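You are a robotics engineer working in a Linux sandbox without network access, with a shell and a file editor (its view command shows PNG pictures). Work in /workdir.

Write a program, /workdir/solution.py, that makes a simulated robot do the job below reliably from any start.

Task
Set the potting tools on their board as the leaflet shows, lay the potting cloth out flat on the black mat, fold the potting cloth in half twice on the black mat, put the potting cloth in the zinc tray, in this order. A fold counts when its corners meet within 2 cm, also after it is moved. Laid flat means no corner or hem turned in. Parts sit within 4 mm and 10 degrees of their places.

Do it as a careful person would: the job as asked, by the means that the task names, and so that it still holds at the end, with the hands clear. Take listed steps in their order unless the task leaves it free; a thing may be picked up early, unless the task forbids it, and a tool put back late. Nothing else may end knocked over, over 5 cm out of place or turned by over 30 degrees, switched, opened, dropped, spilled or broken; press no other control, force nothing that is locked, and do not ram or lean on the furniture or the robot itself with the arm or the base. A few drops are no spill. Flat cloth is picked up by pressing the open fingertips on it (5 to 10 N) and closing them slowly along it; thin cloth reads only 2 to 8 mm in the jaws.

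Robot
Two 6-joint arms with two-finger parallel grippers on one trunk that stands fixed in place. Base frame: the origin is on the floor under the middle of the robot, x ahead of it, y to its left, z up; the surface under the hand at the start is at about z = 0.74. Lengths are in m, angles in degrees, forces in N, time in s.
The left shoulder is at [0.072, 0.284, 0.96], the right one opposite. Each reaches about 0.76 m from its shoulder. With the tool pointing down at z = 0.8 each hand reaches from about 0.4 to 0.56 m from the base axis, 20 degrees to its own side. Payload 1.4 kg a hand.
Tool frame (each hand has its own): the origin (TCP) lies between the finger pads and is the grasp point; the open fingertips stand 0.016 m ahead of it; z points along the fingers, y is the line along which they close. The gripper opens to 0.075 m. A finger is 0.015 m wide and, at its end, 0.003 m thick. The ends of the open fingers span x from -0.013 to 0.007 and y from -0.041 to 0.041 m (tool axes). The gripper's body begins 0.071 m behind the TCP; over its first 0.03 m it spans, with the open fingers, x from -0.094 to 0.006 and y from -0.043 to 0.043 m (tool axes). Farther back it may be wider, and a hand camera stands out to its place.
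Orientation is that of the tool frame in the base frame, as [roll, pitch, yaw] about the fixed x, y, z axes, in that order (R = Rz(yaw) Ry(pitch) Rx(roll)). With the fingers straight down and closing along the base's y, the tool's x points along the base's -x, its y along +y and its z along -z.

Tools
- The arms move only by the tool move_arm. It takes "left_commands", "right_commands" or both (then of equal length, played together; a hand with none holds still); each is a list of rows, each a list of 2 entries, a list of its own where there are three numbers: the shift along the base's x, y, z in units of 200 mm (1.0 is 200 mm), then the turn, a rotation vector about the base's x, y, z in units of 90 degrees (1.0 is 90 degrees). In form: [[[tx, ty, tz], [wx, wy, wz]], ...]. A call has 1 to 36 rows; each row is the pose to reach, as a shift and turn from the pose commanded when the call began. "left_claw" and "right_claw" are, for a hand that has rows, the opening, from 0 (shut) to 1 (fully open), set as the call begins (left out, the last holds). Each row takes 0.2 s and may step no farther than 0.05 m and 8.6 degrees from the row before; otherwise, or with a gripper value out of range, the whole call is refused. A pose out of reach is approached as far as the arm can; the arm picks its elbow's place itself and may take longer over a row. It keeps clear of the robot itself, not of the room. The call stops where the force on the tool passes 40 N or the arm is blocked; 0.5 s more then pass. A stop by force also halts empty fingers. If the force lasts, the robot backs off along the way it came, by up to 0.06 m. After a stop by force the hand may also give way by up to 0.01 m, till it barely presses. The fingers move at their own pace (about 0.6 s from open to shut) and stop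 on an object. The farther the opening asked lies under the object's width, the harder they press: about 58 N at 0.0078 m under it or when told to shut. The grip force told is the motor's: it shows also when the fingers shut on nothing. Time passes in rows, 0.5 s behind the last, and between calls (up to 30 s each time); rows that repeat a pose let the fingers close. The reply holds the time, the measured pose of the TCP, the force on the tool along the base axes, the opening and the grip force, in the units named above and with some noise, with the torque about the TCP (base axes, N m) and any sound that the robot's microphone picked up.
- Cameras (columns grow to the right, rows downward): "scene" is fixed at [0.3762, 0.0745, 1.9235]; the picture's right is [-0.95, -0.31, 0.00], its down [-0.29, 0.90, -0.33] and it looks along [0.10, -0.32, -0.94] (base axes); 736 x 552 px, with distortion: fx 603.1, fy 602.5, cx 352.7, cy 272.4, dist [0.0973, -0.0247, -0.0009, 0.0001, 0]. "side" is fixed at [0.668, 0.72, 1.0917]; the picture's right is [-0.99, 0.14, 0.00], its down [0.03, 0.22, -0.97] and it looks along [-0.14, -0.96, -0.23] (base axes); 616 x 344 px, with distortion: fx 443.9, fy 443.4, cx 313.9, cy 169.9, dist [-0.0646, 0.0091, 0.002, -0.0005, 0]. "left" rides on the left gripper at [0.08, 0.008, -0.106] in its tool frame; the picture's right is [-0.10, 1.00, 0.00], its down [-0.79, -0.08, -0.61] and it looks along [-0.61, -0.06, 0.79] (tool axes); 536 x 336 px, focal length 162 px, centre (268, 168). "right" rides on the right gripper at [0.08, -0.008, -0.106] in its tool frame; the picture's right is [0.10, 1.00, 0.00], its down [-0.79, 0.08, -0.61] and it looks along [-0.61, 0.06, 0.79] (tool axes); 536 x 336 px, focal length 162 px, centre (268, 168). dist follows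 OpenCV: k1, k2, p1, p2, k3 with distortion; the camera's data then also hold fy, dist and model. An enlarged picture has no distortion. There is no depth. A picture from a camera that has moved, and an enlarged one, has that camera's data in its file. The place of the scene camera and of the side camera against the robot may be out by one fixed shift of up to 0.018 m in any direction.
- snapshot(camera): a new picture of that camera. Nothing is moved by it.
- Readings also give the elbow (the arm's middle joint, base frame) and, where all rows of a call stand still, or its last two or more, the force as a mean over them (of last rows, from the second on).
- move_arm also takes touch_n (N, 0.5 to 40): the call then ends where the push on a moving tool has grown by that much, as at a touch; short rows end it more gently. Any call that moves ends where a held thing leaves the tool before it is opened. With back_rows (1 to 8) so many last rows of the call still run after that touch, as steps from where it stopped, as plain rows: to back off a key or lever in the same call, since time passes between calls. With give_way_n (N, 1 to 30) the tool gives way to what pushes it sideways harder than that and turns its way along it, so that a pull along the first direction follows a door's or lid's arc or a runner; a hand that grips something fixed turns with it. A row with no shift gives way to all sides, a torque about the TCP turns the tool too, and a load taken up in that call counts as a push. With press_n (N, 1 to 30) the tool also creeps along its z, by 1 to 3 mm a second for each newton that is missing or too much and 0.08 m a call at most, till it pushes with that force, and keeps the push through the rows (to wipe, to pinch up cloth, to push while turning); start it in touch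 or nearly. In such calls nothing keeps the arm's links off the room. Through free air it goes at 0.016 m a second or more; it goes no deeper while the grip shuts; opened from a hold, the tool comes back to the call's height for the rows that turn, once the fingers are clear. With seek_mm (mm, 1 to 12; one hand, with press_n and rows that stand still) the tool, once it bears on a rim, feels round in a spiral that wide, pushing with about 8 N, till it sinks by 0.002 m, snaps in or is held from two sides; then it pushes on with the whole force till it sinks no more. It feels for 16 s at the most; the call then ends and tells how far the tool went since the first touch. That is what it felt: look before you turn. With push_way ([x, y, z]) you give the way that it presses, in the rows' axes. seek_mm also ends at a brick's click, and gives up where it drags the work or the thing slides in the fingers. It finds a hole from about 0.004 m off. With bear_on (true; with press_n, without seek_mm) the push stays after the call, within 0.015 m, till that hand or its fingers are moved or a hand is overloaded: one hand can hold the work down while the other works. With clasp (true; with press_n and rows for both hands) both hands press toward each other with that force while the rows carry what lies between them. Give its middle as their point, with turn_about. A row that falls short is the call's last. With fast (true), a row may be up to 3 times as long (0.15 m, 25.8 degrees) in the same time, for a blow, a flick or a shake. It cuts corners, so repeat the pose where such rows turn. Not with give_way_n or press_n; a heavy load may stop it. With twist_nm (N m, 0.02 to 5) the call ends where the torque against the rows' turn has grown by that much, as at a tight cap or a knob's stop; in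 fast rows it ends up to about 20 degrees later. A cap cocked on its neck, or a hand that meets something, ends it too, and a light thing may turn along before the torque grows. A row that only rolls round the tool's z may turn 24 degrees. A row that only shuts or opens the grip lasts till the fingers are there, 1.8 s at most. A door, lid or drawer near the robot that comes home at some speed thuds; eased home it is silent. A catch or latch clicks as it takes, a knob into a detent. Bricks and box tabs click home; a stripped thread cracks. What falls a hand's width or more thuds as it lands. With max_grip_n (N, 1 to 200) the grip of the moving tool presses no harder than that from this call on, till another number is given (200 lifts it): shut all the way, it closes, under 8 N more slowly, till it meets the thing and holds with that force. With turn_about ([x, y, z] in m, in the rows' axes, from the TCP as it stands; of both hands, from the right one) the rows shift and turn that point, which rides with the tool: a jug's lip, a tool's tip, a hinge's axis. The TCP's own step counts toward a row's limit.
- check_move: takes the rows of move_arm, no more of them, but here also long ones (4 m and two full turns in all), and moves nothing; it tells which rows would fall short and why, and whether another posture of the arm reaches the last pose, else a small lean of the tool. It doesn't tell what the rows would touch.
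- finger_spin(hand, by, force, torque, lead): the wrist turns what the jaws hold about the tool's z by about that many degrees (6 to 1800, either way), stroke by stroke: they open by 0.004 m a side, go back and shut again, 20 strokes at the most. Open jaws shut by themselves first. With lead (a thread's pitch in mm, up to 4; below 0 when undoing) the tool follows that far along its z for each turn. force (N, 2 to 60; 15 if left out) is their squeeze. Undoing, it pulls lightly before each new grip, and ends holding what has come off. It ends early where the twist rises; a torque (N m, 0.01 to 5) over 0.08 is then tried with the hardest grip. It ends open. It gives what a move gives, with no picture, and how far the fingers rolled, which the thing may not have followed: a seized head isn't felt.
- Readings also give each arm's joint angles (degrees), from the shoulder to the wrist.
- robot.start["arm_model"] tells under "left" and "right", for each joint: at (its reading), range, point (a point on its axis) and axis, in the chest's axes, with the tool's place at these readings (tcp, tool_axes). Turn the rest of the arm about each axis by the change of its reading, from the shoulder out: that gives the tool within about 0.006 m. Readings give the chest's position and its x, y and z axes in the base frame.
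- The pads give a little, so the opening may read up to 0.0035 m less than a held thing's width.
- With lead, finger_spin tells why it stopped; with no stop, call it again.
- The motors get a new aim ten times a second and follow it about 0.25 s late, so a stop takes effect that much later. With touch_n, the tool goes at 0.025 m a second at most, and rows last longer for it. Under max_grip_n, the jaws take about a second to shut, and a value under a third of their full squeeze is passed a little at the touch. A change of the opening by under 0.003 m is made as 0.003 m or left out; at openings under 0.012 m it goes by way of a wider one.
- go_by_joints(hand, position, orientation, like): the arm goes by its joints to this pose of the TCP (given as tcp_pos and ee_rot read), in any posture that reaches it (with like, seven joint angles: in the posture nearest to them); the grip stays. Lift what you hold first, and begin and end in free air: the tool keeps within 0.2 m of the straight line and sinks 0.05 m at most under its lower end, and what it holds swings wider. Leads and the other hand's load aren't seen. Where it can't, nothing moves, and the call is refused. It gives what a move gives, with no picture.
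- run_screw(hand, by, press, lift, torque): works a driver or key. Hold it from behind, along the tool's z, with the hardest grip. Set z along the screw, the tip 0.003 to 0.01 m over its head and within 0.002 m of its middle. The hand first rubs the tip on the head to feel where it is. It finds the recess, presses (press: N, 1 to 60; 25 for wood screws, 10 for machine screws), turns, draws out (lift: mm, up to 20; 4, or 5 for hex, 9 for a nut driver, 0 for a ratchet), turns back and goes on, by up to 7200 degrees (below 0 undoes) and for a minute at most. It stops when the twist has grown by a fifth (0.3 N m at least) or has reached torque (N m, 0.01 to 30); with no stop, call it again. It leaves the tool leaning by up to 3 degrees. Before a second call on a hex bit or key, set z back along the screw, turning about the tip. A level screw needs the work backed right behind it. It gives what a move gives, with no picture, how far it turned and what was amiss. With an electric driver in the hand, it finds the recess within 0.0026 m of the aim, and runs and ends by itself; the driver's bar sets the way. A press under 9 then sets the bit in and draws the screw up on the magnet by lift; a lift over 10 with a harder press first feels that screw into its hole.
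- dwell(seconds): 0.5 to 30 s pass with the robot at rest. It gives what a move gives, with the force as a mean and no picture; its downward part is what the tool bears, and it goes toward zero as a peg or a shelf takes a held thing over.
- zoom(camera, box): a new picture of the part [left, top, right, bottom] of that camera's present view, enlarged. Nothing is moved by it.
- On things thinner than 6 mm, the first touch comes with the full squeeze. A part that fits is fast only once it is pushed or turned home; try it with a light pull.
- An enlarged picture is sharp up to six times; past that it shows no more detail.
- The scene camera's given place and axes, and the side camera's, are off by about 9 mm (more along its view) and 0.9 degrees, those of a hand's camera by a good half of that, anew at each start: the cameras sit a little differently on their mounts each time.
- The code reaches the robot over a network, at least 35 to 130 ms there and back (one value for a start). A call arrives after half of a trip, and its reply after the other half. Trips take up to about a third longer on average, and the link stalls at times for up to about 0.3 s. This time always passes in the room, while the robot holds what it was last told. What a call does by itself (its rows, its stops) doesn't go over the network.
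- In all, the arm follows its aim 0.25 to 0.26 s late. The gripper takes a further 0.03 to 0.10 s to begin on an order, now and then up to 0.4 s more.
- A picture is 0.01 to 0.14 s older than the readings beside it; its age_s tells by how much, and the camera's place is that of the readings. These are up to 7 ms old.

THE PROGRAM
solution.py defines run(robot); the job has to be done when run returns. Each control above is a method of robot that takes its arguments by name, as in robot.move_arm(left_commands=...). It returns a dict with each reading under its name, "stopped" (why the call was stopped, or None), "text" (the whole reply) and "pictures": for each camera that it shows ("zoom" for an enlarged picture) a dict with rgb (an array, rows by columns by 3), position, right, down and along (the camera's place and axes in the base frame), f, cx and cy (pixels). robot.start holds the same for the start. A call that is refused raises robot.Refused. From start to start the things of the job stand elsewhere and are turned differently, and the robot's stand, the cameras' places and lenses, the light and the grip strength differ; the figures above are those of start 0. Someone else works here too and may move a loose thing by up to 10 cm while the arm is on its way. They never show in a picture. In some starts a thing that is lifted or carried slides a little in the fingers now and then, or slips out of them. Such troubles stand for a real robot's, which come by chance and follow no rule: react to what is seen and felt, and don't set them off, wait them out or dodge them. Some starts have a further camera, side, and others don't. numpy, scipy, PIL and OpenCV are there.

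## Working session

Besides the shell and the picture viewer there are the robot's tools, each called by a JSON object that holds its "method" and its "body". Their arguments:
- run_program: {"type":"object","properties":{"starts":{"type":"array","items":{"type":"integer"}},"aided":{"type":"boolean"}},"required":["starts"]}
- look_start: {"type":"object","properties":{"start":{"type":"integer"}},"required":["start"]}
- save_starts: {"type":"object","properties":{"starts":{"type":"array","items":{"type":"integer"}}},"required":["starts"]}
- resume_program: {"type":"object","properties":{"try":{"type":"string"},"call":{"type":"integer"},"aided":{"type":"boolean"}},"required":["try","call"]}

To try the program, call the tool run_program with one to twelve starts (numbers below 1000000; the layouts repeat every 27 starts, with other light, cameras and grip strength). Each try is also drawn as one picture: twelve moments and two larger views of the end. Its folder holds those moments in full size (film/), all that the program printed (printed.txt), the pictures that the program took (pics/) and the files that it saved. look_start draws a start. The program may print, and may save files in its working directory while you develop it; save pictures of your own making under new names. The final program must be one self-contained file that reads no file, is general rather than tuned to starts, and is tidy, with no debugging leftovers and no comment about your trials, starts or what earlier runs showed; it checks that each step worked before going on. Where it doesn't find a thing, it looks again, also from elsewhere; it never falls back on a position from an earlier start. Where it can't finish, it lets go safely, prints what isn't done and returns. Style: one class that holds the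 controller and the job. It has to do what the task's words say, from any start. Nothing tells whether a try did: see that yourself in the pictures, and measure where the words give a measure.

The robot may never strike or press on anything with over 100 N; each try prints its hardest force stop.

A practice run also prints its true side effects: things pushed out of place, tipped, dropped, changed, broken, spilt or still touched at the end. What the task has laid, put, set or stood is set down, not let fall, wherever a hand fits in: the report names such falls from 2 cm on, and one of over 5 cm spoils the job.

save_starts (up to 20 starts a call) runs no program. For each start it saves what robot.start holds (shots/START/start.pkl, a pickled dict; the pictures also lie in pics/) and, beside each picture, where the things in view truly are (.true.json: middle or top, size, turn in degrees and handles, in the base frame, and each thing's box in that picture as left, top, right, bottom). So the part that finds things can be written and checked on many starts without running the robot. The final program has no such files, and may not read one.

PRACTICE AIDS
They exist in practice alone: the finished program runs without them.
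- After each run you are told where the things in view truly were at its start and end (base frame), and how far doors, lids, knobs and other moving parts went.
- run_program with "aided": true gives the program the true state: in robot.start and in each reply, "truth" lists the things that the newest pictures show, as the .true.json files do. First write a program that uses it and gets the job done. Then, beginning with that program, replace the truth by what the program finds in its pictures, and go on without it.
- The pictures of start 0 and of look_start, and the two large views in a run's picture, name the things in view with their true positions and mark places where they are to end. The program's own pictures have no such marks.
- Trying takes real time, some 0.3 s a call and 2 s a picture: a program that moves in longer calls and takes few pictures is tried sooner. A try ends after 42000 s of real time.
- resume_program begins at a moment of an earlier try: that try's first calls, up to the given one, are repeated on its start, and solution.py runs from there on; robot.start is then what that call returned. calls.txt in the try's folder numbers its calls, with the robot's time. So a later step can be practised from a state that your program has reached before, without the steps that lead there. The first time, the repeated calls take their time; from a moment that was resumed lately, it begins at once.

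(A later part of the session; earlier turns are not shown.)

```bash
cd /workdir && grep -v "^   \(board share\|seat \|in hand\|down\|floor\|grip\|sits\)" runs/085_start60/dev.txt | cut -c1-170 | head -120; cat t57.py | head -40
```

```text
survey 0.56
calib 4.8
   tray moved [-2.5  0. ]
   seek squeeze bottle 0.75 True err [-3  6  0] -0 tilt 0
   seek air blower 0.71 True err [-2  6 -1] -0 tilt 0
   seek twine spool 0.91 True err [-5  7  0] -0 tilt 0
   seek powder tub 0.79 True err [-4  7  0] -0 tilt 0
   seek purple dibber 0.70 True err [-5  5 -1] 0 tilt 0
   seek blue brush 0.70 True err [-4  4 -1] 0 tilt 0
   seek yellow rake 0.73 True err [-5  6 -1] 0 tilt 0
   seek red spade 0.79 True err [-6  5 -1] 0 tilt 0
   seek white fork 0.73 True err [ 81 131   0] 1 tilt 0
   shove left [-16.  37.   0.] cost 0.5 lean 23 share 1.00 153
   haul left [-21.  48.   0.] miss 2.5 [-0.  -0.   0.2  0.4  2.4 -0.2] [4.0, -0.7, -0.6]
MOVE air blower left seat cost 3.5 lean 33 h 0.851 to [0.29 0.62] t 99
   look left 0.57 0.39 [-4.   4.  -6.3] err [-6 10 -7] -0 tilt 0
===== air blower True TRUE [-0.2  1.5  0.2] 1 tilt 1
MOVE squeeze bottle left seat cost 2.5 lean 42 h 0.884 to [0.23 0.68] t 139
   look left 0.37 0.35 [0.  1.  0.3] err [-3  7  0] -1 tilt 0
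===== squeeze bottle True TRUE [0.1 0.3 0.2] 3 tilt 1
   tray moved [-2.5  0. ]
MOVE twine spool left seat cost 3.8 lean 42 h 0.841 to [0.24 0.57] t 181
   look left 0.44 0.43 [-1.2  3.   1.4] err [-6 10  1] -0 tilt 0
===== twine spool True TRUE [-0.  -0.6  0.2] 1 tilt 1
MOVE powder tub left seat cost 2.7 lean 42 h 0.868 to [0.17 0.63] t 219
   look left 0.34 0.38 [-3.   1.3  0.3] err [-7  8  0] -0 tilt 0
   look left 0.30 0.34 [-2.9  1.1  0.2] err [-7  8  0] -0 tilt 0
===== powder tub False TRUE [ 736.1 -195.7   -4.3] -94 tilt 0
   seek powder tub 0.23 True err [-13  30   0] 95 tilt 0
   seek powder tub 0.23 True err [-13  30   0] 95 tilt 0
   seek powder tub 0.23 True err [-13  30   0] 95 tilt 0
   seek powder tub 0.23 True err [-13  30   0] 95 tilt 0
   seek powder tub 0.23 True err [-13  30   0] 95 tilt 0
   seek powder tub 0.23 True err [-13  30   0] 95 tilt 0
   seek powder tub 0.23 True err [-13  30   0] 95 tilt 0
   seek powder tub 0.23 True err [-13  30   0] 95 tilt 0
   seek powder tub 0.23 True err [-13  30   0] 95 tilt 0
   seek powder tub 0.23 True err [-13  30   0] 95 tilt 0
   seek powder tub 0.24 True err [-256  866   -4] 95 tilt 0
MOVE powder tub None t 239
===== powder tub False TRUE [ 736.1 -195.7   -4.3] -94 tilt 0
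   tray moved [2.5 0. ]
   seek powder tub 0.83 True err [-4  7  0] 95 tilt 0
MOVE powder tub left seat cost 3.7 lean 42 h 0.868 to [0.17 0.62] t 239
   look left 0.33 0.24 [ 0.3  2.3 -1.1] err [-4  9 -1] 95 tilt 0
   look left 0.37 0.44 [-2.1  3.1  0.3] err [-6 10  0] 95 tilt 0
===== powder tub True TRUE [ 1.7  0.9 -0.3] -95 tilt 1
   tray moved [-2.5  0. ]
MOVE white fork None t 284
===== white fork False TRUE [ 566.9 -165.7   -9.8] -4 tilt 0
MOVE purple dibber left seat cost 2.6 lean -0 h 0.855 to [0.12 0.55] t 284
   look left 0.71 0.69 [ 7.2  4.9 -1.3] err [ 4  9 -2] 1 tilt 0
===== purple dibber False TRUE [571.1 -71.3  -9.8] -4 tilt 0
   stay purple dibber 0.67 [-7. -5.  0.] 0 err [-3  4 -2] 0 tilt 0
MOVE white fork None t 303
===== white fork False TRUE [ 566.9 -165.7   -9.8] -4 tilt 0
MOVE purple dibber left seat cost 2.6 lean -0 h 0.855 to [0.12 0.55] t 303
   look left 0.70 0.70 [ 6.6  5.  -1.1] err [ 4  9 -3] 1 tilt 0
===== purple dibber False TRUE [571.1 -71.3  -9.8] -4 tilt 0
   stay purple dibber 0.68 [-8. -3. -0.] 0 err [-4  6 -3] 0 tilt 0
MOVE white fork None t 322
===== white fork False TRUE [ 566.9 -165.7   -9.8] -4 tilt 0
   tray moved [2.5 0. ]
MOVE purple dibber left seat cost 2.3 lean -0 h 0.855 to [0.12 0.55] t 322
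   look left 0.71 0.72 [ 7.3  3.  -0.9] err [ 3  9 -4] 1 tilt 0
===== purple dibber True TRUE [-0.1 -0.2 -0.8] -1 tilt 1
   tray moved [-2.5  0. ]
   seek purple dibber None 
   seek purple dibber None 
   seek purple dibber None 
   seek purple dibber 0.13 True err [122 291 -13] 64 tilt 1
   seek purple dibber 0.13 True err [122 291 -13] 64 tilt 1
   seek purple dibber 0.13 True err [122 291 -13] 64 tilt 1
   seek purple dibber 0.13 True err [122 291 -13] 64 tilt 1
   seek purple dibber 0.13 True err [122 291 -13] 64 tilt 1
   seek purple dibber 0.13 True err [122 291 -13] 64 tilt 1
   seek purple dibber 0.13 True err [122 291 -13] 64 tilt 1
   seek purple dibber 0.13 True err [122 291 -13] 64 tilt 1
MOVE white fork left seat cost 6.9 lean -0 h 0.855 to [0.14 0.58] t 372
   look left 0.43 0.33 [1.3 3.5 0.1] err [ 85 133   0] 2 tilt 0
   look left 0.53 0.52 [ 1.6  4.3 -0. ] err [ 85 133  -1] 1 tilt 0
===== white fork False TRUE [ 566.5 -169.9   -9.8] -4 tilt 0
   tray moved [ 2.5 -2.5]
   seek purple dibber None 
   seek purple dibber None 
   seek purple dibber None 
   seek purple dibber None 
   seek purple dibber None 
   seek purple dibber None 
   seek purple dibber None 
   seek purple dibber None 
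   seek purple dibber None 
   seek purple dibber None 
   seek purple dibber 0.15 True err [120 296 -13] 62 tilt 1
   stay blue brush 0.69 [-2. -4. -0.] 0 err [-4  5 -1] 1 tilt 0
   stay yellow rake 0.76 [-5. -2. -0.] 1 err [-7  7 -1] 1 tilt 0
   stay red spade 0.79 [-3. -4. -0.] 0 err [-5  6 -1] 0 tilt 0
   stay white fork 0.76 [-10.  -6.   0.] 1 err [ 78 130   0] 2 tilt 0
   seek white fork 0.76 True err [ 78 130   0] 2 tilt 0
MOVE purple dibber None t 403
===== purple dibber False TRUE [-0.1 -0.2 -0.8] -1 tilt 1
   seek purple dibber None 
   seek purple dibber None 
   seek purple dibber None 
   seek purple dibber None 
   seek purple dibber None 
   seek purple dibber None 
   seek purple dibber None 
   seek purple dibber None 
   seek purple dibber None 
   seek purple dibber None 
   seek purple dibber 0.13 True err [120 296 -13] 62 tilt 1
   stay yellow rake 0.72 [ 3. -3. -0.] 0 err [-4  4 -1] 1 tilt 0
   seek white fork 0.75 True err [-1  3 -1] 0 tilt 0
MOVE white fork left seat cost 3.8 lean -0 h 0.882 to [0.14 0.58] t 403
   look left 0.68 0.67 [ 5.7  4.5 -0.9] err [ 4  8 -1] 1 tilt 0
   look left 0.71 0.62 [-12.9  -3.6  -3.1] err [-8  4 -4] 1 tilt 0
   roll None [59. 50. 55. 54.] err [ 4  8 -1] 1 tilt 0
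===== white fork True TRUE [ 0.5 -2.  -0.8] -1 tilt 1
   seek purple dibber None 
# make room + plan all items in the mock
exec(open('t29.py').read().split("if __name__")[0]);VERB=False
for i in map(int,sys.argv[1:]) if len(sys.argv)>1 else range(27):
    j,t=setup(i);j.homes={'board':j.board,'tray':j.tray};t0=time.time();o='intr %.0f '%(j.intrusion(j.board,BOARD_HALF)*100)
    for _ in range(2):
        p=j.plan_board_aside()
        if p: j.board=shifted(j.board,p.by);o+='[%s %s by %s cost %.1f] '%(p.hand,getattr(p,'kind',''),np.round(p.by*100,1)[:2],p.cost)
    o+='-> %.0f '%(j.intrusion(j.board,BOARD_HALF)*100)
    grid=box_grid(j.mat[:2,3],(.6,.6),.01,MAT_Z);F=apply(inverse(j.table_frame()),grid)
    bare=(j.floor_under(grid)<MAT_Z)&(F[:,0]>-.235)&(F[:,0]<.27)&(distance_to(j.heap[0],grid)>0)&(distance_to(solid(pose(p=PLATFORM[0]),PLATFORM[1]+[0,0,.2]),grid)>0)
    j.ground=NS(origin=grid[0,:2],room=ndimage.distance_transform_edt(bare.reshape(121,121))*.01)
    out=[]
    for it in KIT:
        s=''
        for k in range(3):
            m=j.plan_move(it,relay_cost=2+2*k)
            if m is None: s+='NONE';break
            s+='%s%.0f/%d '%(m.hand[0].upper() if m.final else m.hand[0],m.cost,round((max((T@inverse(m.grasp))[2,3] for T in m.way)-it.rest-.74)*100));j.poses[it.name]=flat_pose(*m.target[:3,3],heading(m.target[:,0]))
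            if m.final: break
        j.poses[it.name]=j.board@it.seat;out.append(s.strip())
    if norm(j.strayed('board'))>STRAY: r=j.plan_board_return();o+='back %s cost %.1f'%(np.round(r.by*100,1)[:2],r.cost)
    print(i,o,'\n    ',' | '.join(out),'%.0fs'%(time.time()-t0),flush=True)
```

```bash
cd /workdir && cat t29.py | head -30; python t57.py 0 6 8; ls runs/085_start60/ | head -50; grep -n "MOVE\|=====" runs/085_start60/dev.txt | tail -32 | cut -c1-120
```

```text
exec(open('mock.py').read());exec(open('exp/ilib.py').read())
def setup(i):
    j,t=mock_job(i)
    j.poses={it.name:true_item(it,t) for it in KIT}
    C=np.array(t['potting cloth']['corners'])[:,:2];C=np.vstack([C,np.array(t['potting cloth']['own_corners'])[:,:2]])
    middle,size,angle=cv2.minAreaRect(C.astype(np.float32))
    j.heap=[solid(flat_pose(*middle,MAT_Z,math.radians(angle)),(*np.maximum(np.array(size)/2-inset,0),h),.04) for inset,h in((.04,.04),(.07,.075))]
    grid=box_grid(j.mat[:2,3],(.6,.6),.01,MAT_Z);F=apply(inverse(j.table_frame()),grid)
    bare=(j.floor_under(grid)<MAT_Z)&(F[:,0]>-.235)&(F[:,0]<.27)&(distance_to(j.heap[0],grid)>0)&(distance_to(solid(pose(p=PLATFORM[0]),PLATFORM[1]+[0,0,.2]),grid)>0)
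    j.ground=NS(origin=grid[0,:2],room=ndimage.distance_transform_edt(bare.reshape(121,121))*.01)
    return j,t
if __name__=='__main__':
  for i in map(int,sys.argv[1:]) if len(sys.argv)>1 else range(27):
    try: j,t=setup(i)
    except KeyError as e: print(i,'missing',e);continue
    out=[];t0=time.time()
    for it in KIT:
        o=''
        for k in range(3):
            m=j.plan_move(it,relay_cost=2+2*k)
            if m is None: o+='NONE';break
            o+='%s%.0f/%d '%(m.hand[0].upper() if m.final else m.hand[0],m.cost,round((max((T@inverse(m.grasp))[2,3] for T in m.way)-it.rest-.74)*100));j.poses[it.name]=flat_pose(*m.target[:3,3],heading(m.target[:,0]))
            if m.final: break
        j.poses[it.name]=j.board@it.seat;out.append(o.strip())
    print(i,' | '.join(out),'%.0fs'%(time.time()-t0),flush=True)
def plan_view(j,ways=(),label=''):
    im=np.full((400,620,3),255,np.uint8);px=lambda p:np.round(np.stack([310-np.asarray(p)[...,1]*330,370-np.asarray(p)[...,0]*380],-1)).astype(np.int32)
    def box(s,col):
        h=s.half[:2]+s.radius;cv2.polylines(im,[px(apply(s.T,[[a*h[0],b*h[1],0] for a,b in((1,1),(1,-1),(-1,-1),(-1,1))]))],True,col,1)
    box(solid(j.mat,(*MAT_HALF,0)),(0,0,0))
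0 intr -1 [left  by [-13.    8.1] cost 0.3] -> 2 back [11.5 -5.8] cost 1.1 
     r5/4 L2/7 | r3/4 L1/7 | r5/4 L3/4 | r4/4 L1/4 | r6/4 L4/7 | r4/4 L2/4 | r6/4 L2/4 | R2/4 | R3/4 10s
6 intr 5 [left  by [-1.8  4.4] cost 0.5] -> 1 back [ 0.8 -1.8] cost 0.7 
     L4/7 | L3/7 | NONE | L3/9 | L4/9 | L3/9 | L3/12 | L6/8 | r6/4 L3/12 11s
8 intr 12 [left  by [-2.   7.5] cost 0.6] [left  by [-2.9  1.6] cost 0.3] -> 2 back [ 2.1 -8.6] cost 1.5 
     NONE | r6/7 L1/4 | L3/9 | r6/7 L2/9 | r7/7 L4/14 | L3/15 | r6/7 L3/14 | L3/14 | r6/4 L3/14 22s
calls.txt
dev.txt
film
film.png
p_000_area.pkl
p_001_area.pkl
p_002_area.pkl
p_003_area.pkl
p_004_area.pkl
p_005_area.pkl
p_006_area.pkl
p_007_area.pkl
p_008_area.pkl
p_009_area.pkl
p_010_area.pkl
p_011_area.pkl
p_012_area.pkl
p_013_area.pkl
p_014_area.pkl
p_015_area.pkl
p_016_area.pkl
p_017_area.pkl
p_018_area.pkl
p_019_area.pkl
p_020_area.pkl
p_021_area.pkl
p_022_area.pkl
p_023_area.pkl
p_024_area.pkl
p_025_area.pkl
p_026_area.pkl
p_027_area.pkl
p_028_area.pkl
p_029_area.pkl
p_030_area.pkl
p_031_area.pkl
p_032_area.pkl
p_033_area.pkl
p_034_area.pkl
p_035_area.pkl
p_036_area.pkl
p_037_area.pkl
p_038_area.pkl
p_039_area.pkl
p_040_area.pkl
p_041_area.pkl
p_042_area.pkl
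p_043_area.pkl
p_044_area.pkl
p_045_area.pkl
515:MOVE blue brush None t 613
516:===== blue brush False TRUE [ 0.3 -1.4 -0.8] -1 tilt 1
543:MOVE yellow rake None t 613
544:===== yellow rake False TRUE [574.3  58.1  -9.8] -4 tilt 0
569:MOVE red spade None t 613
570:===== red spade False TRUE [563.4 -64.3  -9.8] -4 tilt 0
595:MOVE blue brush None t 613
596:===== blue brush False TRUE [ 0.3 -1.4 -0.8] -1 tilt 1
621:MOVE yellow rake None t 613
622:===== yellow rake False TRUE [574.3  58.1  -9.8] -4 tilt 0
647:MOVE red spade None t 613
648:===== red spade False TRUE [563.4 -64.3  -9.8] -4 tilt 0
673:MOVE white fork None t 613
674:===== white fork False TRUE [ 0.5 -2.  -0.8] -1 tilt 1
744:MOVE purple dibber None t 692
745:===== purple dibber False TRUE [-0.1 -0.2 -0.8] -1 tilt 1
815:MOVE blue brush None t 736
816:===== blue brush False TRUE [ 0.3 -1.4 -0.8] -1 tilt 1
841:MOVE yellow rake None t 736
842:===== yellow rake False TRUE [574.3  58.1  -9.8] -4 tilt 0
867:MOVE red spade None t 736
868:===== red spade False TRUE [563.4 -64.3  -9.8] -4 tilt 0
895:MOVE white fork None t 736
896:===== white fork False TRUE [ 0.5 -2.  -0.8] -1 tilt 1
921:MOVE purple dibber None t 736
922:===== purple dibber False TRUE [-0.1 -0.2 -0.8] -1 tilt 1
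935:MOVE blue brush None t 736
936:===== blue brush False TRUE [ 0.3 -1.4 -0.8] -1 tilt 1
938:MOVE yellow rake None t 736
939:===== yellow rake False TRUE [574.3  58.1  -9.8] -4 tilt 0
941:MOVE red spade None t 736
942:===== red spade False TRUE [563.4 -64.3  -9.8] -4 tilt 0
```

```bash
cd /workdir && python - <<'EOF'
exec(open('mock.py').read())
for i in (6,33,0,27,54,8,35):
    t=truth(i);print(i,{k:(v.get('top',v.get('centre')),v['yaw'],v.get('size')) for k,v in t.items() if k in('tool board','black mat') or 'leaf' in k})
ims=[np.array(Image.open(glob.glob('shots/%d/pics/*scene.png'%i)[0]).convert('RGB')) for i in (6,33)]
Image.fromarray(np.hstack(ims)).save('tmp/m.png')
EOF
```

```text
6 {'tool board': ([0.202, 0.525, 0.751], -40.0, [0.184, 0.35, 0.02]), 'black mat': ([0.379, 0.308, 0.742], -45.0, [0.45, 0.45])}
33 {'tool board': ([0.202, 0.525, 0.751], -40.0, [0.184, 0.35, 0.02]), 'black mat': ([0.379, 0.308, 0.742], -45.0, [0.45, 0.45])}
0 {'tool board': ([0.71, -0.031, 0.75], -32.0, [0.184, 0.35, 0.02]), 'black mat': ([0.379, -0.308, 0.742], -135.0, [0.45, 0.45])}
27 {'tool board': ([0.71, -0.031, 0.75], -32.0, [0.184, 0.35, 0.02]), 'black mat': ([0.379, -0.308, 0.742], -135.0, [0.45, 0.45])}
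54 {'tool board': ([0.71, -0.031, 0.75], -32.0, [0.184, 0.35, 0.02]), 'black mat': ([0.379, -0.308, 0.742], -135.0, [0.45, 0.45])}
8 {'tool board': ([0.191, 0.478, 0.751], -102.0, [0.184, 0.35, 0.02]), 'black mat': ([0.379, 0.238, 0.742], -45.0, [0.45, 0.45])}
35 {'tool board': ([0.191, 0.478, 0.751], -102.0, [0.184, 0.35, 0.02]), 'black mat': ([0.379, 0.238, 0.742], -45.0, [0.45, 0.45])}
```

View /workdir/tmp/m.png

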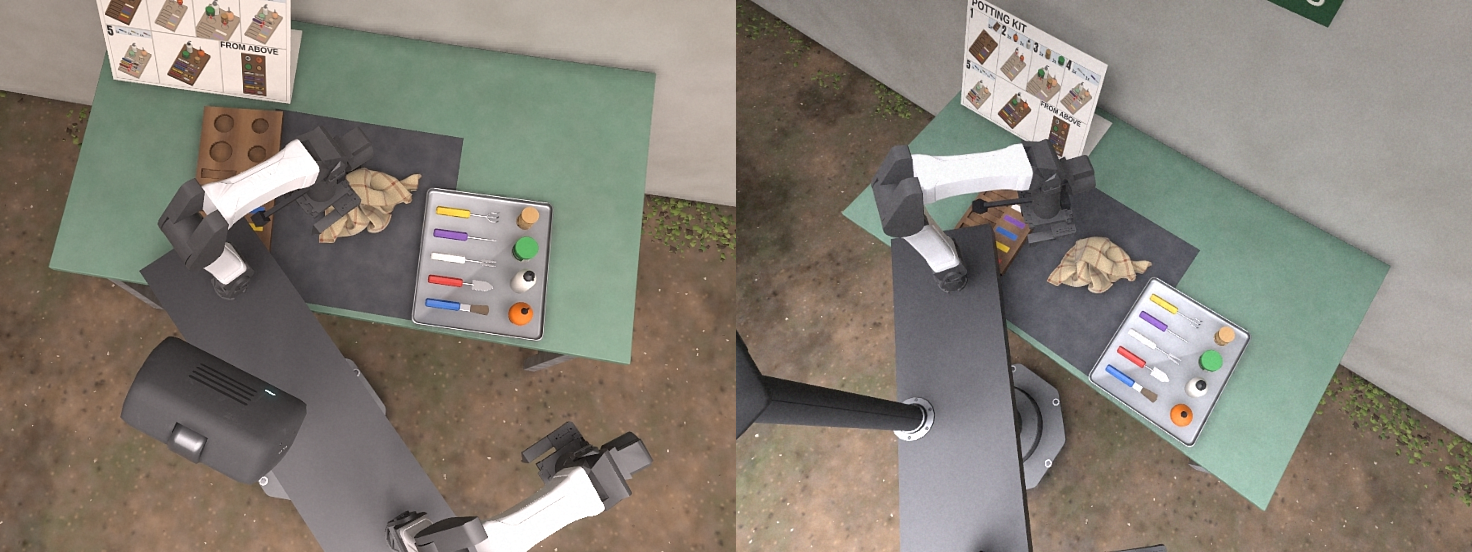

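```bash
cd /workdir; sed -n 1,135p src/f_items.py; sed -n 217,226p src/k_items.py; grep -n "JOINT_LOW\|JOINT_HIGH" src/a_geom.py | head -3
```

```text
# ---------------------------------------------------------------- the potting tools

def lathed(profile, sides=32):
    """Corner points of a body turned about z; the profile lists heights and radii in mm."""
    angles = (np.arange(sides) + 0.5) * 2 * math.pi / sides
    return np.array([[r * math.cos(a), r * math.sin(a), z] for z, r in profile for a in angles]) / 1000


def lying(points):
    return points[:, [2, 0, 1]]


def flat_head(outline, thick):
    """Corner points of a tool's head from half of its outline, in mm."""
    return np.array([[x, s * y, z * thick / 2] for x, y in outline for s in (1, -1) for z in (1, -1)]) / 1000


def wires(*lines):
    """Convex pieces of wire along polylines, in mm."""
    return [np.vstack([box_corners(p, 1.1) for p in ends]) / 1000 for line in lines for ends in zip(line, line[1:])]


def stands(T):
    return T[2, 2] > 0.5


def spout_turned(cam, T):
    """A bottle's pose turned to where its spout shows as a dark line; in doubt it keeps its heading or the opposite one."""
    angles = np.radians(np.arange(0, 360, 3))
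    turns = np.array([slid(T, [0, 0, a]) for a in angles])
    middle = project(cam, placed(turns, np.linspace(SPOUT[:6].mean(0), SPOUT[6:].mean(0), 8)[2:] - BOTTLE_GRIP * UP))
    across = np.diff(middle[:, [0, -1]], axis=1)[..., ::-1] * [1, -1]
    across *= 0.0042 * cam.f[0] / norm(apply(T, SPOUT[0] - BOTTLE_GRIP * UP) - cam.T[:3, 3]) / (np.linalg.norm(across, axis=2, keepdims=True) + 1e-9)
    line, *sides = (np.log(sample(cam.image, middle + s * across).mean(2) + 8) for s in (0, 1, -1))
    scores = ndimage.gaussian_filter1d(np.clip(np.minimum(*sides) - line, 0, 0.8).mean(1), 1.5, mode="wrap")
    return turns[(scores + np.exp(-(np.sin(angles) / 0.1) ** 2) * (0.17 + 0.03 * np.cos(angles))).argmax()]


def head_turned(cam, T):
    """A tool's pose turned end for end if its shaft shows at the other end of the handle."""
    def streaks(P):
        strip = apply(P, box_grid((0.051, 0), (0.008, 0.012), 0.001)).reshape(17, -1, 3)
        return np.abs(np.diff(np.log(sample(cam.image, project(cam, strip)).mean((0, 2)) + 8))).sum()

    return max(T, slid(T, [0, 0, math.pi]), key=streaks)


def kit_item(name, seat, parts, **traits):
    """A thing made of convex (colour, points) parts; the first is the one by which it is found."""
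    item = NS(name=name, seat=pose(p=seat), parts=[NS(colour=c, points=p) for c, p in parts], solids=[], **traits)
    points = []
    for part in item.parts:
        low, high = part.points.min(0), part.points.max(0)
        half = (high - low) / 2
        radius = half[:2].min() * item.upright
        item.solids.append(solid(pose(p=low + half), half - [radius, radius, 0], radius))
        lattice = np.array(list(itertools.product(*(np.linspace(a, b, math.ceil((b - a) / 0.02) + 1) for a, b in zip(low, high)))))
        points.append(lattice - np.maximum(distance_to(item.solids[-1], lattice), 0)[:, None]
                      * np.array([unit((p - low - half) * [1, 1, 0]) for p in lattice]))
    item.bulk = np.concatenate(points)
    return item


def upright(name, step, well, parts, grip_height, width, force, pointed=lambda cam, T: T):
    """A round thing; its frame lies on its axis, at the height where it is gripped."""
    grasps = [pose(R, 0.003 * R[:, 0]) for yaw in np.radians(np.arange(0, 360, 15))
              for R in (hand_axes(yaw, lean) for lean in np.radians([-26, -14, 0, 12, 24, 33, 42, 52]))]
    raising = [pose(TOPPLED.T @ hand_axes(math.pi * (lean > 0), lean)) for lean in np.radians([-33, -29, -25, 34, 38, 42, 46])]
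    turning = [pose(TOPPLED.T @ hand_axes(yaw, lean)) for yaw in (0, math.pi) for lean in np.radians([-24, -12, 0, 12, 24, 36])]
    parts = [(colour, points - grip_height * UP) for colour, points in parts]
    return kit_item(name, [*well, grip_height - WELL_DEPTH], parts, step=step, upright=True, rest=grip_height, width=width, force=force,
                    opening=width + 0.014, sway=0.17, grasps=np.array(grasps), raising=np.array(raising), turning=np.array(turning),
                    tilts=np.eye(4)[None], pointed=pointed)


def hand_tool(name, step, head, blade, eighths=(0, 1, -1, 2), head_colour="grey+black"):
    """A tool with an eight-sided handle; its frame lies in the middle of that, with x toward its head.

    Its blade shows by which of these eighths of a turn it lies rolled over."""
    tag = name.split()[0]
    grasps = [pose(R, [0.008, 0, -GRIP_DEPTH + abs(R[2, 0]) * 0.006] - R @ FINGERTIP) for yaw in (0, math.pi)
              for R in (hand_axes(yaw, lean) for lean in np.radians(np.arange(-24, 41, 8)))]
    parts = [("pale" if tag == "white" else tag, lying(lathed([(-39, 7), (-36, 9.74), (36, 9.74), (39, 7)], 8)))]
    parts += [(head_colour, head[0])] + [(None, points) for points in head[1:]]
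    tilts = [pose(turn([a, 0, 0]), [0, -0.009 * a, 0.011 * abs(a)]) for a in np.radians([0, -7, 7, -13, 13, -18, 18])]
    return kit_item(name, [SLOT_X, TAGS[tag] + 0.001, 0.009 - SLOT_DEPTH], parts, step=step, upright=False, rest=0.009, width=0.018, force=25,
                    opening=0.029, sway=0.42, grasps=np.array(grasps), tilts=np.array(tilts), pointed=head_turned,
                    blade=NS(parts=[NS(colour=head_colour, points=points) for points in blade]), eighths=eighths)


def shaft(end):
    return lying(lathed([(41, 1.9), (end, 1.9)], 8))


WELL_DEPTH, SLOT_DEPTH = 0.012, 0.006
RIB, RIB_WIDTH = np.array([SLOT_X - 0.024, -0.009, -0.004]), 0.02
BOTTLE_GRIP, GRIP_DEPTH = 0.061, 0.004
TOPPLED, NEARLY_RAISED = turn([0, math.pi / 2, 0]), pose(turn([0, 0.19, 0]), 0.003 * UP)
BRISTLES = flat_head([(62, 8), (99, 11), (102, 0)], 5)
SPOUT = np.vstack([lying(lathed([(1, 2)], 6)) + [0, 0, 0.1145], lying(lathed([(19, 1.8)], 6)) + [0, 0, 0.1235]])
# The number after each name is its step on the leaflet.
KIT = [
    upright("air blower", 2, (0.041, 0.136), [
        ("orange", lathed([(13, 17), (18, 20.3), (23, 22.5), (30, 24.2), (39, 24.6), (48, 24.0), (55, 21.5), (73, 7.3)])),
        ("black", lathed([(0, 17.5), (13, 17.5)])), ("black", lathed([(73, 7.3), (82, 3)], 12)),
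        ("black", lathed([(82, 3), (111, 1.7)], 8))], 0.046, 0.049, 10),
    upright("squeeze bottle", 2, (-0.043, 0.136), [
        ("grey", lathed([(0, 19.5), (2.5, 21), (64, 21), (80, 11)])), ("black", lathed([(80, 11), (91, 11), (97, 3)], 16)),
        ("black", lathed([(97, 2), (112, 2)], 6)), ("black", SPOUT)], BOTTLE_GRIP, 0.042, 10, spout_turned),
    upright("twine spool", 3, (0.041, 0.066), [
        ("tan", lathed([(45, 19), (50, 19)])), ("tan", lathed([(5, 17.7), (45, 17.7)])), ("tan", lathed([(0, 19), (5, 19)]))],
        0.036, 0.036, 16),
    upright("powder tub", 3, (-0.043, 0.066), [
        ("green", lathed([(36.3, 25), (46, 25), (47, 24)])), ("green+grey", lathed([(0, 23), (2, 23.8), (36.3, 24.2)]))],
        0.036, 0.05, 14),
    hand_tool("white fork", 4, [shaft(72), flat_head([(72, 7), (107, 7)], 2)], [flat_head([(71, 2), (76, 7), (106, 6.3)], 2)]),
    hand_tool("purple dibber", 4, [shaft(90), shaft(103)], [], (0,)),
    hand_tool("blue brush", 5, [BRISTLES, flat_head([(39, 8), (62, 8)], 6)], [BRISTLES], head_colour="wood+tan"),
    hand_tool("yellow rake", 5, [shaft(74), flat_head([(74, 13), (104, 13)], 18) + [0, 0, 0.003]],
              wires(*([(76, 0, 0), (87, y, 0), (100, y, 0), (104, y, 10)] for y in (-10, 0, 10))), (0, 1, -1, 2, -2, 3, -3, 4)),
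    hand_tool("red spade", 5, [shaft(59), flat_head([(60, 11), (106, 11)], 3)], [flat_head([(61, 11), (93, 11), (107, 2.5)], 2)]),
]


def convex_outline(cam, T, part):
    """The part's corner points that make its outline in this camera, in order, and their pixels."""
    pixels = project(cam, apply(T, part.points)).astype(np.float32)
    hull = cv2.convexHull(pixels, returnPoints=False)[:, 0]
    return part.points[hull], pixels[hull]


def silhouette(cam, T, item, step=0.0025):
    """The stretches of an item's coloured parts' outlines that its other parts leave in view."""
        return cost.min(0), P @ item.tilts[cost.argmin(0)]

    def plan_lift(self, hand, item, A, B, grasp):
        """Tool poses that swing an item from over one pose to over another, round or over what stands between; and their cost."""
        out = np.array([A, B])[:, :2, 3] - SHOULDER[hand][:2]
        bearing, radius = np.arctan2(out[:, 1], out[:, 0]), np.linalg.norm(out, axis=1)
        spin = np.diff(bearing + wrap(np.array([heading((P @ grasp)[:, 1]) for P in (A, B)]) - math.pi / 2 - bearing))[0]
        s = np.pad(np.linspace(0, 1, 2 + int(max(norm(out[1] - out[0]) / 0.035, abs(spin) / 0.2))), 3, "edge")
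        turns = np.array([pose(turn(spin * x * UP)) @ blend(A, pose(turn(-spin * UP)) @ B, x) for x in s])

102:JOINT_LOW = np.radians([-148, -88, 2, -88, 2, -118])
103:JOINT_HIGH = np.radians([173, 118, 175, 88, 178, 118])
125:    slack = np.minimum(q - JOINT_LOW, JOINT_HIGH - q).min(-1)
```

```bash
cd /workdir && grep -n "SLOT_X\b.*=\|^TAGS\|^LIFT_Z\|LIFT_Z,\|^DETOURS\|^STAND_OFF\|BOARD_HALF.*=" src/*.py | head; cat > t114.py <<'EOF'
# seat access for board offsets
exec(open('t29.py').read().split("if __name__")[0]);VERB=False
i=int(sys.argv[1]);j,t=setup(i);B=j.board;F=j.table_frame();P0=dict(j.poses)
print('platform dist, seats',[(np.round((B@it.seat)[:2,3],3).tolist()) for it in KIT[4:]])
for dx,dy in eval(sys.argv[2]):
    j.board=shifted(B,F[:3,:3]@[dx,dy,0]);o=[];j.poses=dict(P0)
    for it in KIT:
        c,E=j.best_tilts('left',it,j.board@it.seat,it.grasps,90);ok=np.argsort(c)[:4]
        A=flat_pose(*(j.mat[:2,3]+[.0,-.0]),MAT_Z+it.rest,heading(j.board[:,0]));j.heap=[]
        l=min(c[k]+j.plan_lift('left',it,A,E[k],it.grasps[k])[1] for k in ok)
        o.append('%.1f/%.1f(%d)'%(c.min(),l,(c<50).sum()));j.poses[it.name]=j.board@it.seat
    print(dx,dy,'intr %.0f off %.3f'%(j.intrusion(j.board,BOARD_HALF)*1e3,j.off_table(j.board,BOARD_HALF)),' '.join(o),flush=True)
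EOF
python t114.py 6 "[(0,0),(0,.02),(0,.03),(0,.04),(0,.05),(0,.06),(0,.08),(0,.1),(.01,.03),(.02,.02),(.02,.03),(.02,.04),(.02,.06)]"; python t114.py 8 "[(0,0),(.02,.04),(.04,.04),(.04,.07),(.03,.1),(0,.07),(0,.1),(0,.13)]"
```

```text
src/b_vision.py:212:BOARD_HALF, BOARD_THICK = np.array([0.092, 0.175]), 0.02
src/b_vision.py:213:TAGS = {"white": 0.01, "purple": -0.03, "blue": -0.07, "yellow": -0.11, "red": -0.15}
src/b_vision.py:214:TAG_X, SLOT_X, TAG_HALF = 0.0415, -0.040, np.array([0.032, 0.008])
src/f_items.py:88:    return kit_item(name, [SLOT_X, TAGS[tag] + 0.001, 0.009 - SLOT_DEPTH], parts, step=step, upright=False, rest=0.009, width=0.018, force=25,
src/f_items.py:300:STAND_OFF, LIFT_Z = pose(p=[0, 0, -0.07]), TABLE_Z + 0.04
src/f_items.py:302:DETOURS = np.array(sorted(itertools.product(np.arange(-7, 6) * 0.035, np.arange(6) * 0.027), key=norm))
src/m_room.py:132:            if not far or self.intrusion(shifted(board, by), BOARD_HALF) > 0.008 or planner == self.plan_pull:
platform dist, seats [[0.178, 0.559], [0.153, 0.528], [0.127, 0.498], [0.101, 0.467], [0.076, 0.437]]
0 0 intr 53 off 0.000 0.0/0.0(104) 0.0/0.6(88) 0.6/0.7(44) 0.3/0.9(22) 1.6/2.0(15) 1.1/1.4(16) 1.1/305.8(16) 1.5/154.4(6) 53.9/258.6(0)
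0 0.02 intr 33 off 0.000 0.0/0.0(102) 0.0/0.6(90) 0.6/0.7(44) 0.3/0.9(23) 1.6/2.0(15) 1.1/1.4(16) 1.1/305.7(15) 1.2/154.5(8) 52.5/255.4(0)
0 0.03 intr 23 off 0.000 0.0/0.0(101) 0.0/0.6(90) 0.6/0.7(45) 0.3/0.9(23) 1.6/2.0(14) 1.1/1.4(16) 1.1/305.7(15) 1.2/153.8(8) 2.0/204.4(4)
0 0.04 intr 13 off 0.000 0.0/0.0(101) 0.0/0.6(88) 0.5/0.6(45) 0.2/0.9(24) 1.6/2.0(14) 1.1/1.5(15) 1.1/305.8(15) 1.2/153.8(9) 1.5/204.2(4)
0 0.05 intr 3 off 0.000 0.0/0.0(102) 0.0/0.6(87) 0.4/0.5(46) 0.2/1.0(25) 1.6/2.0(14) 1.1/1.5(15) 1.1/305.8(15) 1.2/153.8(9) 1.2/103.5(4)
0 0.06 intr -7 off 0.000 0.0/0.0(102) 0.0/0.6(85) 0.4/0.5(45) 0.2/0.9(24) 1.6/2.0(14) 1.1/1.6(15) 1.1/305.7(14) 1.1/153.4(9) 1.2/103.2(4)
0 0.08 intr -27 off 0.000 0.0/0.0(100) 0.0/0.6(88) 0.2/0.4(46) 0.1/0.9(26) 1.8/2.2(13) 1.1/305.7(14) 1.1/305.7(14) 1.1/103.0(8) 1.2/103.2(4)
0 0.1 intr -47 off 0.000 0.0/0.0(100) 0.0/100.8(88) 0.2/0.5(44) 0.1/0.9(26) 2.0/2.5(13) 1.1/305.7(14) 1.1/305.7(13) 1.1/103.1(8) 1.1/103.1(5)
0.01 0.03 intr 23 off 0.000 0.0/0.0(100) 0.0/0.6(89) 0.5/0.5(44) 0.3/0.9(23) 1.6/2.0(14) 1.1/1.4(16) 1.1/305.7(15) 1.2/153.8(10) 1.5/204.2(5)
0.02 0.02 intr 33 off 0.000 0.0/0.0(100) 0.0/0.6(87) 0.4/0.5(46) 0.3/0.9(23) 1.6/2.0(15) 1.1/1.4(16) 1.1/1.5(16) 1.1/356.3(10) 1.5/204.2(6)
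0.02 0.03 intr 23 off 0.000 0.0/0.0(98) 0.0/0.6(88) 0.4/0.5(46) 0.3/0.9(24) 1.6/2.0(15) 1.1/1.4(16) 1.1/1.6(15) 1.1/305.9(11) 1.2/103.3(6)
0.02 0.04 intr 13 off 0.000 0.0/0.0(98) 0.0/0.6(88) 0.4/0.5(46) 0.3/0.9(24) 1.6/2.0(14) 1.1/1.4(16) 1.1/1.6(15) 1.1/153.5(12) 1.2/103.2(5)
0.02 0.06 intr -7 off 0.000 0.0/0.0(99) 0.0/0.6(85) 0.2/0.3(47) 0.2/0.9(26) 1.6/2.0(14) 1.1/1.5(15) 1.1/1.6(15) 1.1/103.1(12) 1.2/103.2(4)
platform dist, seats [[0.21, 0.515], [0.171, 0.523], [0.132, 0.531], [0.093, 0.54], [0.054, 0.548]]
0 0 intr 118 off 0.000 0.0/0.0(95) 0.0/0.2(96) 0.2/1.2(25) 0.0/101.4(30) 2.8/4.0(4) 1.2/2.4(5) 1.2/2.5(4) 1.1/2.6(4) 1.1/2.5(4)
0.02 0.04 intr 78 off 0.000 0.0/0.0(101) 0.0/0.2(98) 0.0/101.3(37) 0.0/312.4(32) 2.8/4.0(4) 1.1/2.4(5) 1.1/2.4(5) 1.1/2.4(6) 1.1/2.4(6)
0.04 0.04 intr 78 off 0.000 0.0/0.0(104) 0.0/0.2(98) 0.0/311.5(38) 0.0/312.3(32) 2.7/3.8(5) 1.1/2.2(6) 1.1/2.3(6) 1.1/2.3(6) 1.1/2.4(7)
0.04 0.07 intr 48 off 0.000 0.0/0.0(103) 0.0/0.1(102) 0.0/311.6(39) 0.0/312.3(32) 2.0/3.2(6) 1.1/2.3(7) 1.1/2.4(7) 1.1/2.4(7) 1.1/2.4(8)
0.03 0.1 intr 18 off 0.000 0.0/0.0(101) 0.0/0.0(101) 0.0/425.9(38) 0.0/312.6(32) 2.0/3.1(7) 1.1/2.3(7) 1.1/2.3(7) 1.1/2.3(7) 1.1/2.4(7)
0 0.07 intr 48 off 0.000 0.0/0.0(93) 0.0/0.0(100) 0.2/1.5(29) 0.0/312.6(33) 2.8/4.0(5) 1.1/2.4(5) 1.1/2.4(6) 1.1/2.5(6) 1.1/2.4(6)
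0 0.1 intr 18 off 0.000 0.0/0.0(97) 0.0/0.0(99) 0.0/312.1(37) 0.0/312.7(33) 2.7/3.9(6) 1.1/2.3(6) 1.1/2.4(7) 1.1/2.4(7) 1.1/2.4(7)
0 0.13 intr -12 off 0.000 0.0/0.0(96) 0.0/0.0(101) 0.0/426.2(40) 0.0/312.7(35) 2.0/3.3(7) 1.1/2.3(7) 1.1/2.3(8) 1.1/2.4(7) 1.1/2.3(8)
```

```bash
cd /workdir && sed -n 296,320p src/f_items.py; cat > t115.py <<'EOF'
# faithful planning-only run of the items stage, with a jittered layout
exec(open('t29.py').read().split("if __name__")[0]);VERB=False
def ground(j):
    grid=box_grid(j.mat[:2,3],(.6,.6),.01,MAT_Z);F=apply(inverse(j.table_frame()),grid)
    bare=(j.floor_under(grid)<MAT_Z)&(F[:,0]>-.235)&(F[:,0]<.27)&(distance_to(j.heap[0],grid)>0)&(distance_to(solid(pose(p=PLATFORM[0]),PLATFORM[1]+[0,0,.2]),grid)>0)
    for parts in j.item_solids().values():
        for s in parts: bare&=distance_to(solid(s.T,s.half+[0,0,.2],s.radius),grid)>0
    j.ground=NS(origin=grid[0,:2],room=ndimage.distance_transform_edt(bare.reshape(121,121))*.01)
def jittered(i,seed):
    j,t=setup(i);rng=np.random.default_rng(seed)
    M=pose(p=np.r_[rng.normal(0,.007,2),0]*(seed>0));j.mat,j.board,j.tray=M@j.mat,M@j.board,M@j.tray;j.poses={k:M@P for k,P in j.poses.items()}
    j.homes={'board':j.board,'tray':j.tray};j.note=''
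    def shove(p):
        k=np.argmax(np.abs(unit(p.by)@j.board[:3,:2])/BOARD_HALF);n=j.board[:3,k];by=p.by
        if seed: by=(n*(n@by)+rng.uniform(0,1)*(by-n*(n@by)))*(1-rng.uniform(-.002,.008)/norm(by))
        j.board=shifted(j.board,by);j.note+='[%s] '%np.round(by[:2]@j.table_frame()[:2,:2]*1e3)
    def pull(p): j.board=shifted(j.board,p.by);j.note+='pull '
    j.shove,j.pull=shove,pull;j.clear_board();return j
def items(j):
    tries={it.name:0 for it in KIT};out=[]
    while True:
        waiting=[it for it in KIT if it.name not in j.seated and tries[it.name]<2]
        if not waiting: return out
        it=min(waiting,key=lambda it:(it.step,tries[it.name]));tries[it.name]+=1;s=it.name[0:2]+':';ground(j)
        for k in range(4):
            m=j.plan_move(it,relay_cost=2+2*k)
            if m is None: s+='NONE';break
            s+='%s%.0f '%(m.hand[0].upper() if m.final else m.hand[0],m.cost);j.poses[it.name]=flat_pose(*m.target[:3,3],heading(m.target[:,0]))
            if m.final: j.seated.add(it.name);j.poses[it.name]=j.board@it.seat;break
        out.append(s.strip())
if __name__=='__main__':
  for i in eval(sys.argv[1]):
    for seed in eval(sys.argv[2]):
        t0=time.time();j=jittered(i,seed);out=items(j)
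        print(i,seed,j.note,'intr %.0f'%(j.intrusion(j.board,BOARD_HALF)*1e3),'OK' if len(j.seated)==9 else 'FAIL',' '.join(out),'%.0fs'%(time.time()-t0),flush=True)
EOF
python t115.py "[6]" "range(6)" > tmp/a.txt & python t115.py "[8,0]" "range(4)" > tmp/b.txt; wait; cat tmp/a.txt tmp/b.txt
```

```text
    """The better of two fits of an item, either of which may be None; it takes more to believe that it has toppled."""
    return max((f for f in (fit, other) if f), key=lambda f: f.quality + 0.06 * stands(f.pose), default=None)


STAND_OFF, LIFT_Z = pose(p=[0, 0, -0.07]), TABLE_Z + 0.04
# How far out and up a carried item may leave its direct, low way.
DETOURS = np.array(sorted(itertools.product(np.arange(-7, 6) * 0.035, np.arange(6) * 0.027), key=norm))


def balls_at(points, radius):
    return np.column_stack([points, np.full(len(points), radius)])


def cheapest_route(costs, detours):
    """Which detour to take at each step, from none to none, by their costs (steps x detours); and the total."""
    change = np.linalg.norm(detours[:, None] - detours, axis=2)
    change = 3 * change + 100 * (change > 0.066)
    totals, backs = costs[0] + 100 * (np.arange(len(detours)) > 0), []
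    for row in costs[1:]:
        backs.append((totals + change).argmin(1))
        totals = (totals + change).min(1) + row
    route = [0]
    for back in backs[::-1]:
        route.insert(0, back[route[0]])
    return route, float(totals[0])
6 0 [[18. 44.]]  intr 9 FAIL ai:L4 sq:L3 tw:NONE po:L3 tw:NONE wh:L3 pu:L3 bl:L3 ye:L6 re:r6 L3 10s
6 1 [[-0. 36.]]  intr 17 FAIL ai:L3 sq:L3 tw:NONE po:L3 tw:NONE wh:L3 pu:L3 bl:L4 ye:NONE re:NONE ye:NONE re:NONE 10s
6 2 [[15. 45.]]  intr 8 FAIL ai:L3 sq:L3 tw:NONE po:L3 tw:NONE wh:L3 pu:L3 bl:L3 ye:NONE re:l6 L2 ye:NONE 10s
6 3 [[13. 40.]]  intr 13 FAIL ai:r4 L1 sq:L3 tw:NONE po:r6 L2 tw:NONE wh:L3 pu:L3 bl:l4 L1 ye:NONE re:NONE ye:NONE re:NONE 16s
6 4 [[18. 45.]]  intr 8 FAIL ai:L3 sq:L2 tw:NONE po:L3 tw:NONE wh:L3 pu:L3 bl:L3 ye:l6 L3 re:r6 L3 10s
6 5 [[ 8. 43.]]  intr 11 FAIL ai:L3 sq:L3 tw:NONE po:L3 tw:NONE wh:L4 pu:L3 bl:L4 ye:NONE re:NONE ye:NONE re:NONE 13s
8 0 [[39. 68.]] [[-9. 32.]]  intr 19 OK ai:NONE sq:r6 L1 ai:r7 L1 tw:L3 po:r6 L2 wh:r7 L4 pu:L3 bl:r6 L3 ye:L3 re:r6 L3 21s
8 1 [[50. 38.]] [[-27.  52.]]  intr 29 OK ai:NONE sq:r7 L0 ai:r8 L1 tw:L3 po:l5 L1 wh:r7 L4 pu:L3 bl:r6 L3 ye:L3 re:r6 L3 21s
8 2 [[43. 63.]] [[-13.  32.]]  intr 24 OK ai:NONE sq:r7 L0 ai:r7 L1 tw:L3 po:r6 L2 wh:r7 L4 pu:L3 bl:r6 L3 ye:L3 re:r6 L3 20s
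8 3 [[41. 59.]] [[-19.  31.]] [[12. 12.]]  intr 16 OK ai:NONE sq:r6 L1 ai:r8 L1 tw:L3 po:r6 L2 wh:r7 L4 pu:L4 bl:r6 L3 ye:L3 re:r6 L3 21s
0 0 pull  intr 20 OK ai:r5 L2 sq:r3 L1 tw:r5 L3 po:r4 L1 wh:r6 L4 pu:r4 L2 bl:r6 L2 ye:R2 re:R3 8s
0 1 pull  intr 20 OK ai:r4 L2 sq:r3 L1 tw:r5 L3 po:r4 L2 wh:r6 L4 pu:r4 L2 bl:r6 L2 ye:R2 re:R3 8s
0 2 pull  intr 20 OK ai:r6 L2 sq:r4 L1 tw:r5 L3 po:r4 L1 wh:r7 L4 pu:r5 L2 bl:r7 R2 ye:R2 re:R4 9s
0 3 pull  intr 20 OK ai:r9 L5 sq:r4 L1 tw:r6 L4 po:r4 L2 wh:r7 L4 pu:r5 L2 bl:r8 R2 ye:R3 re:r4 R1 8s
```

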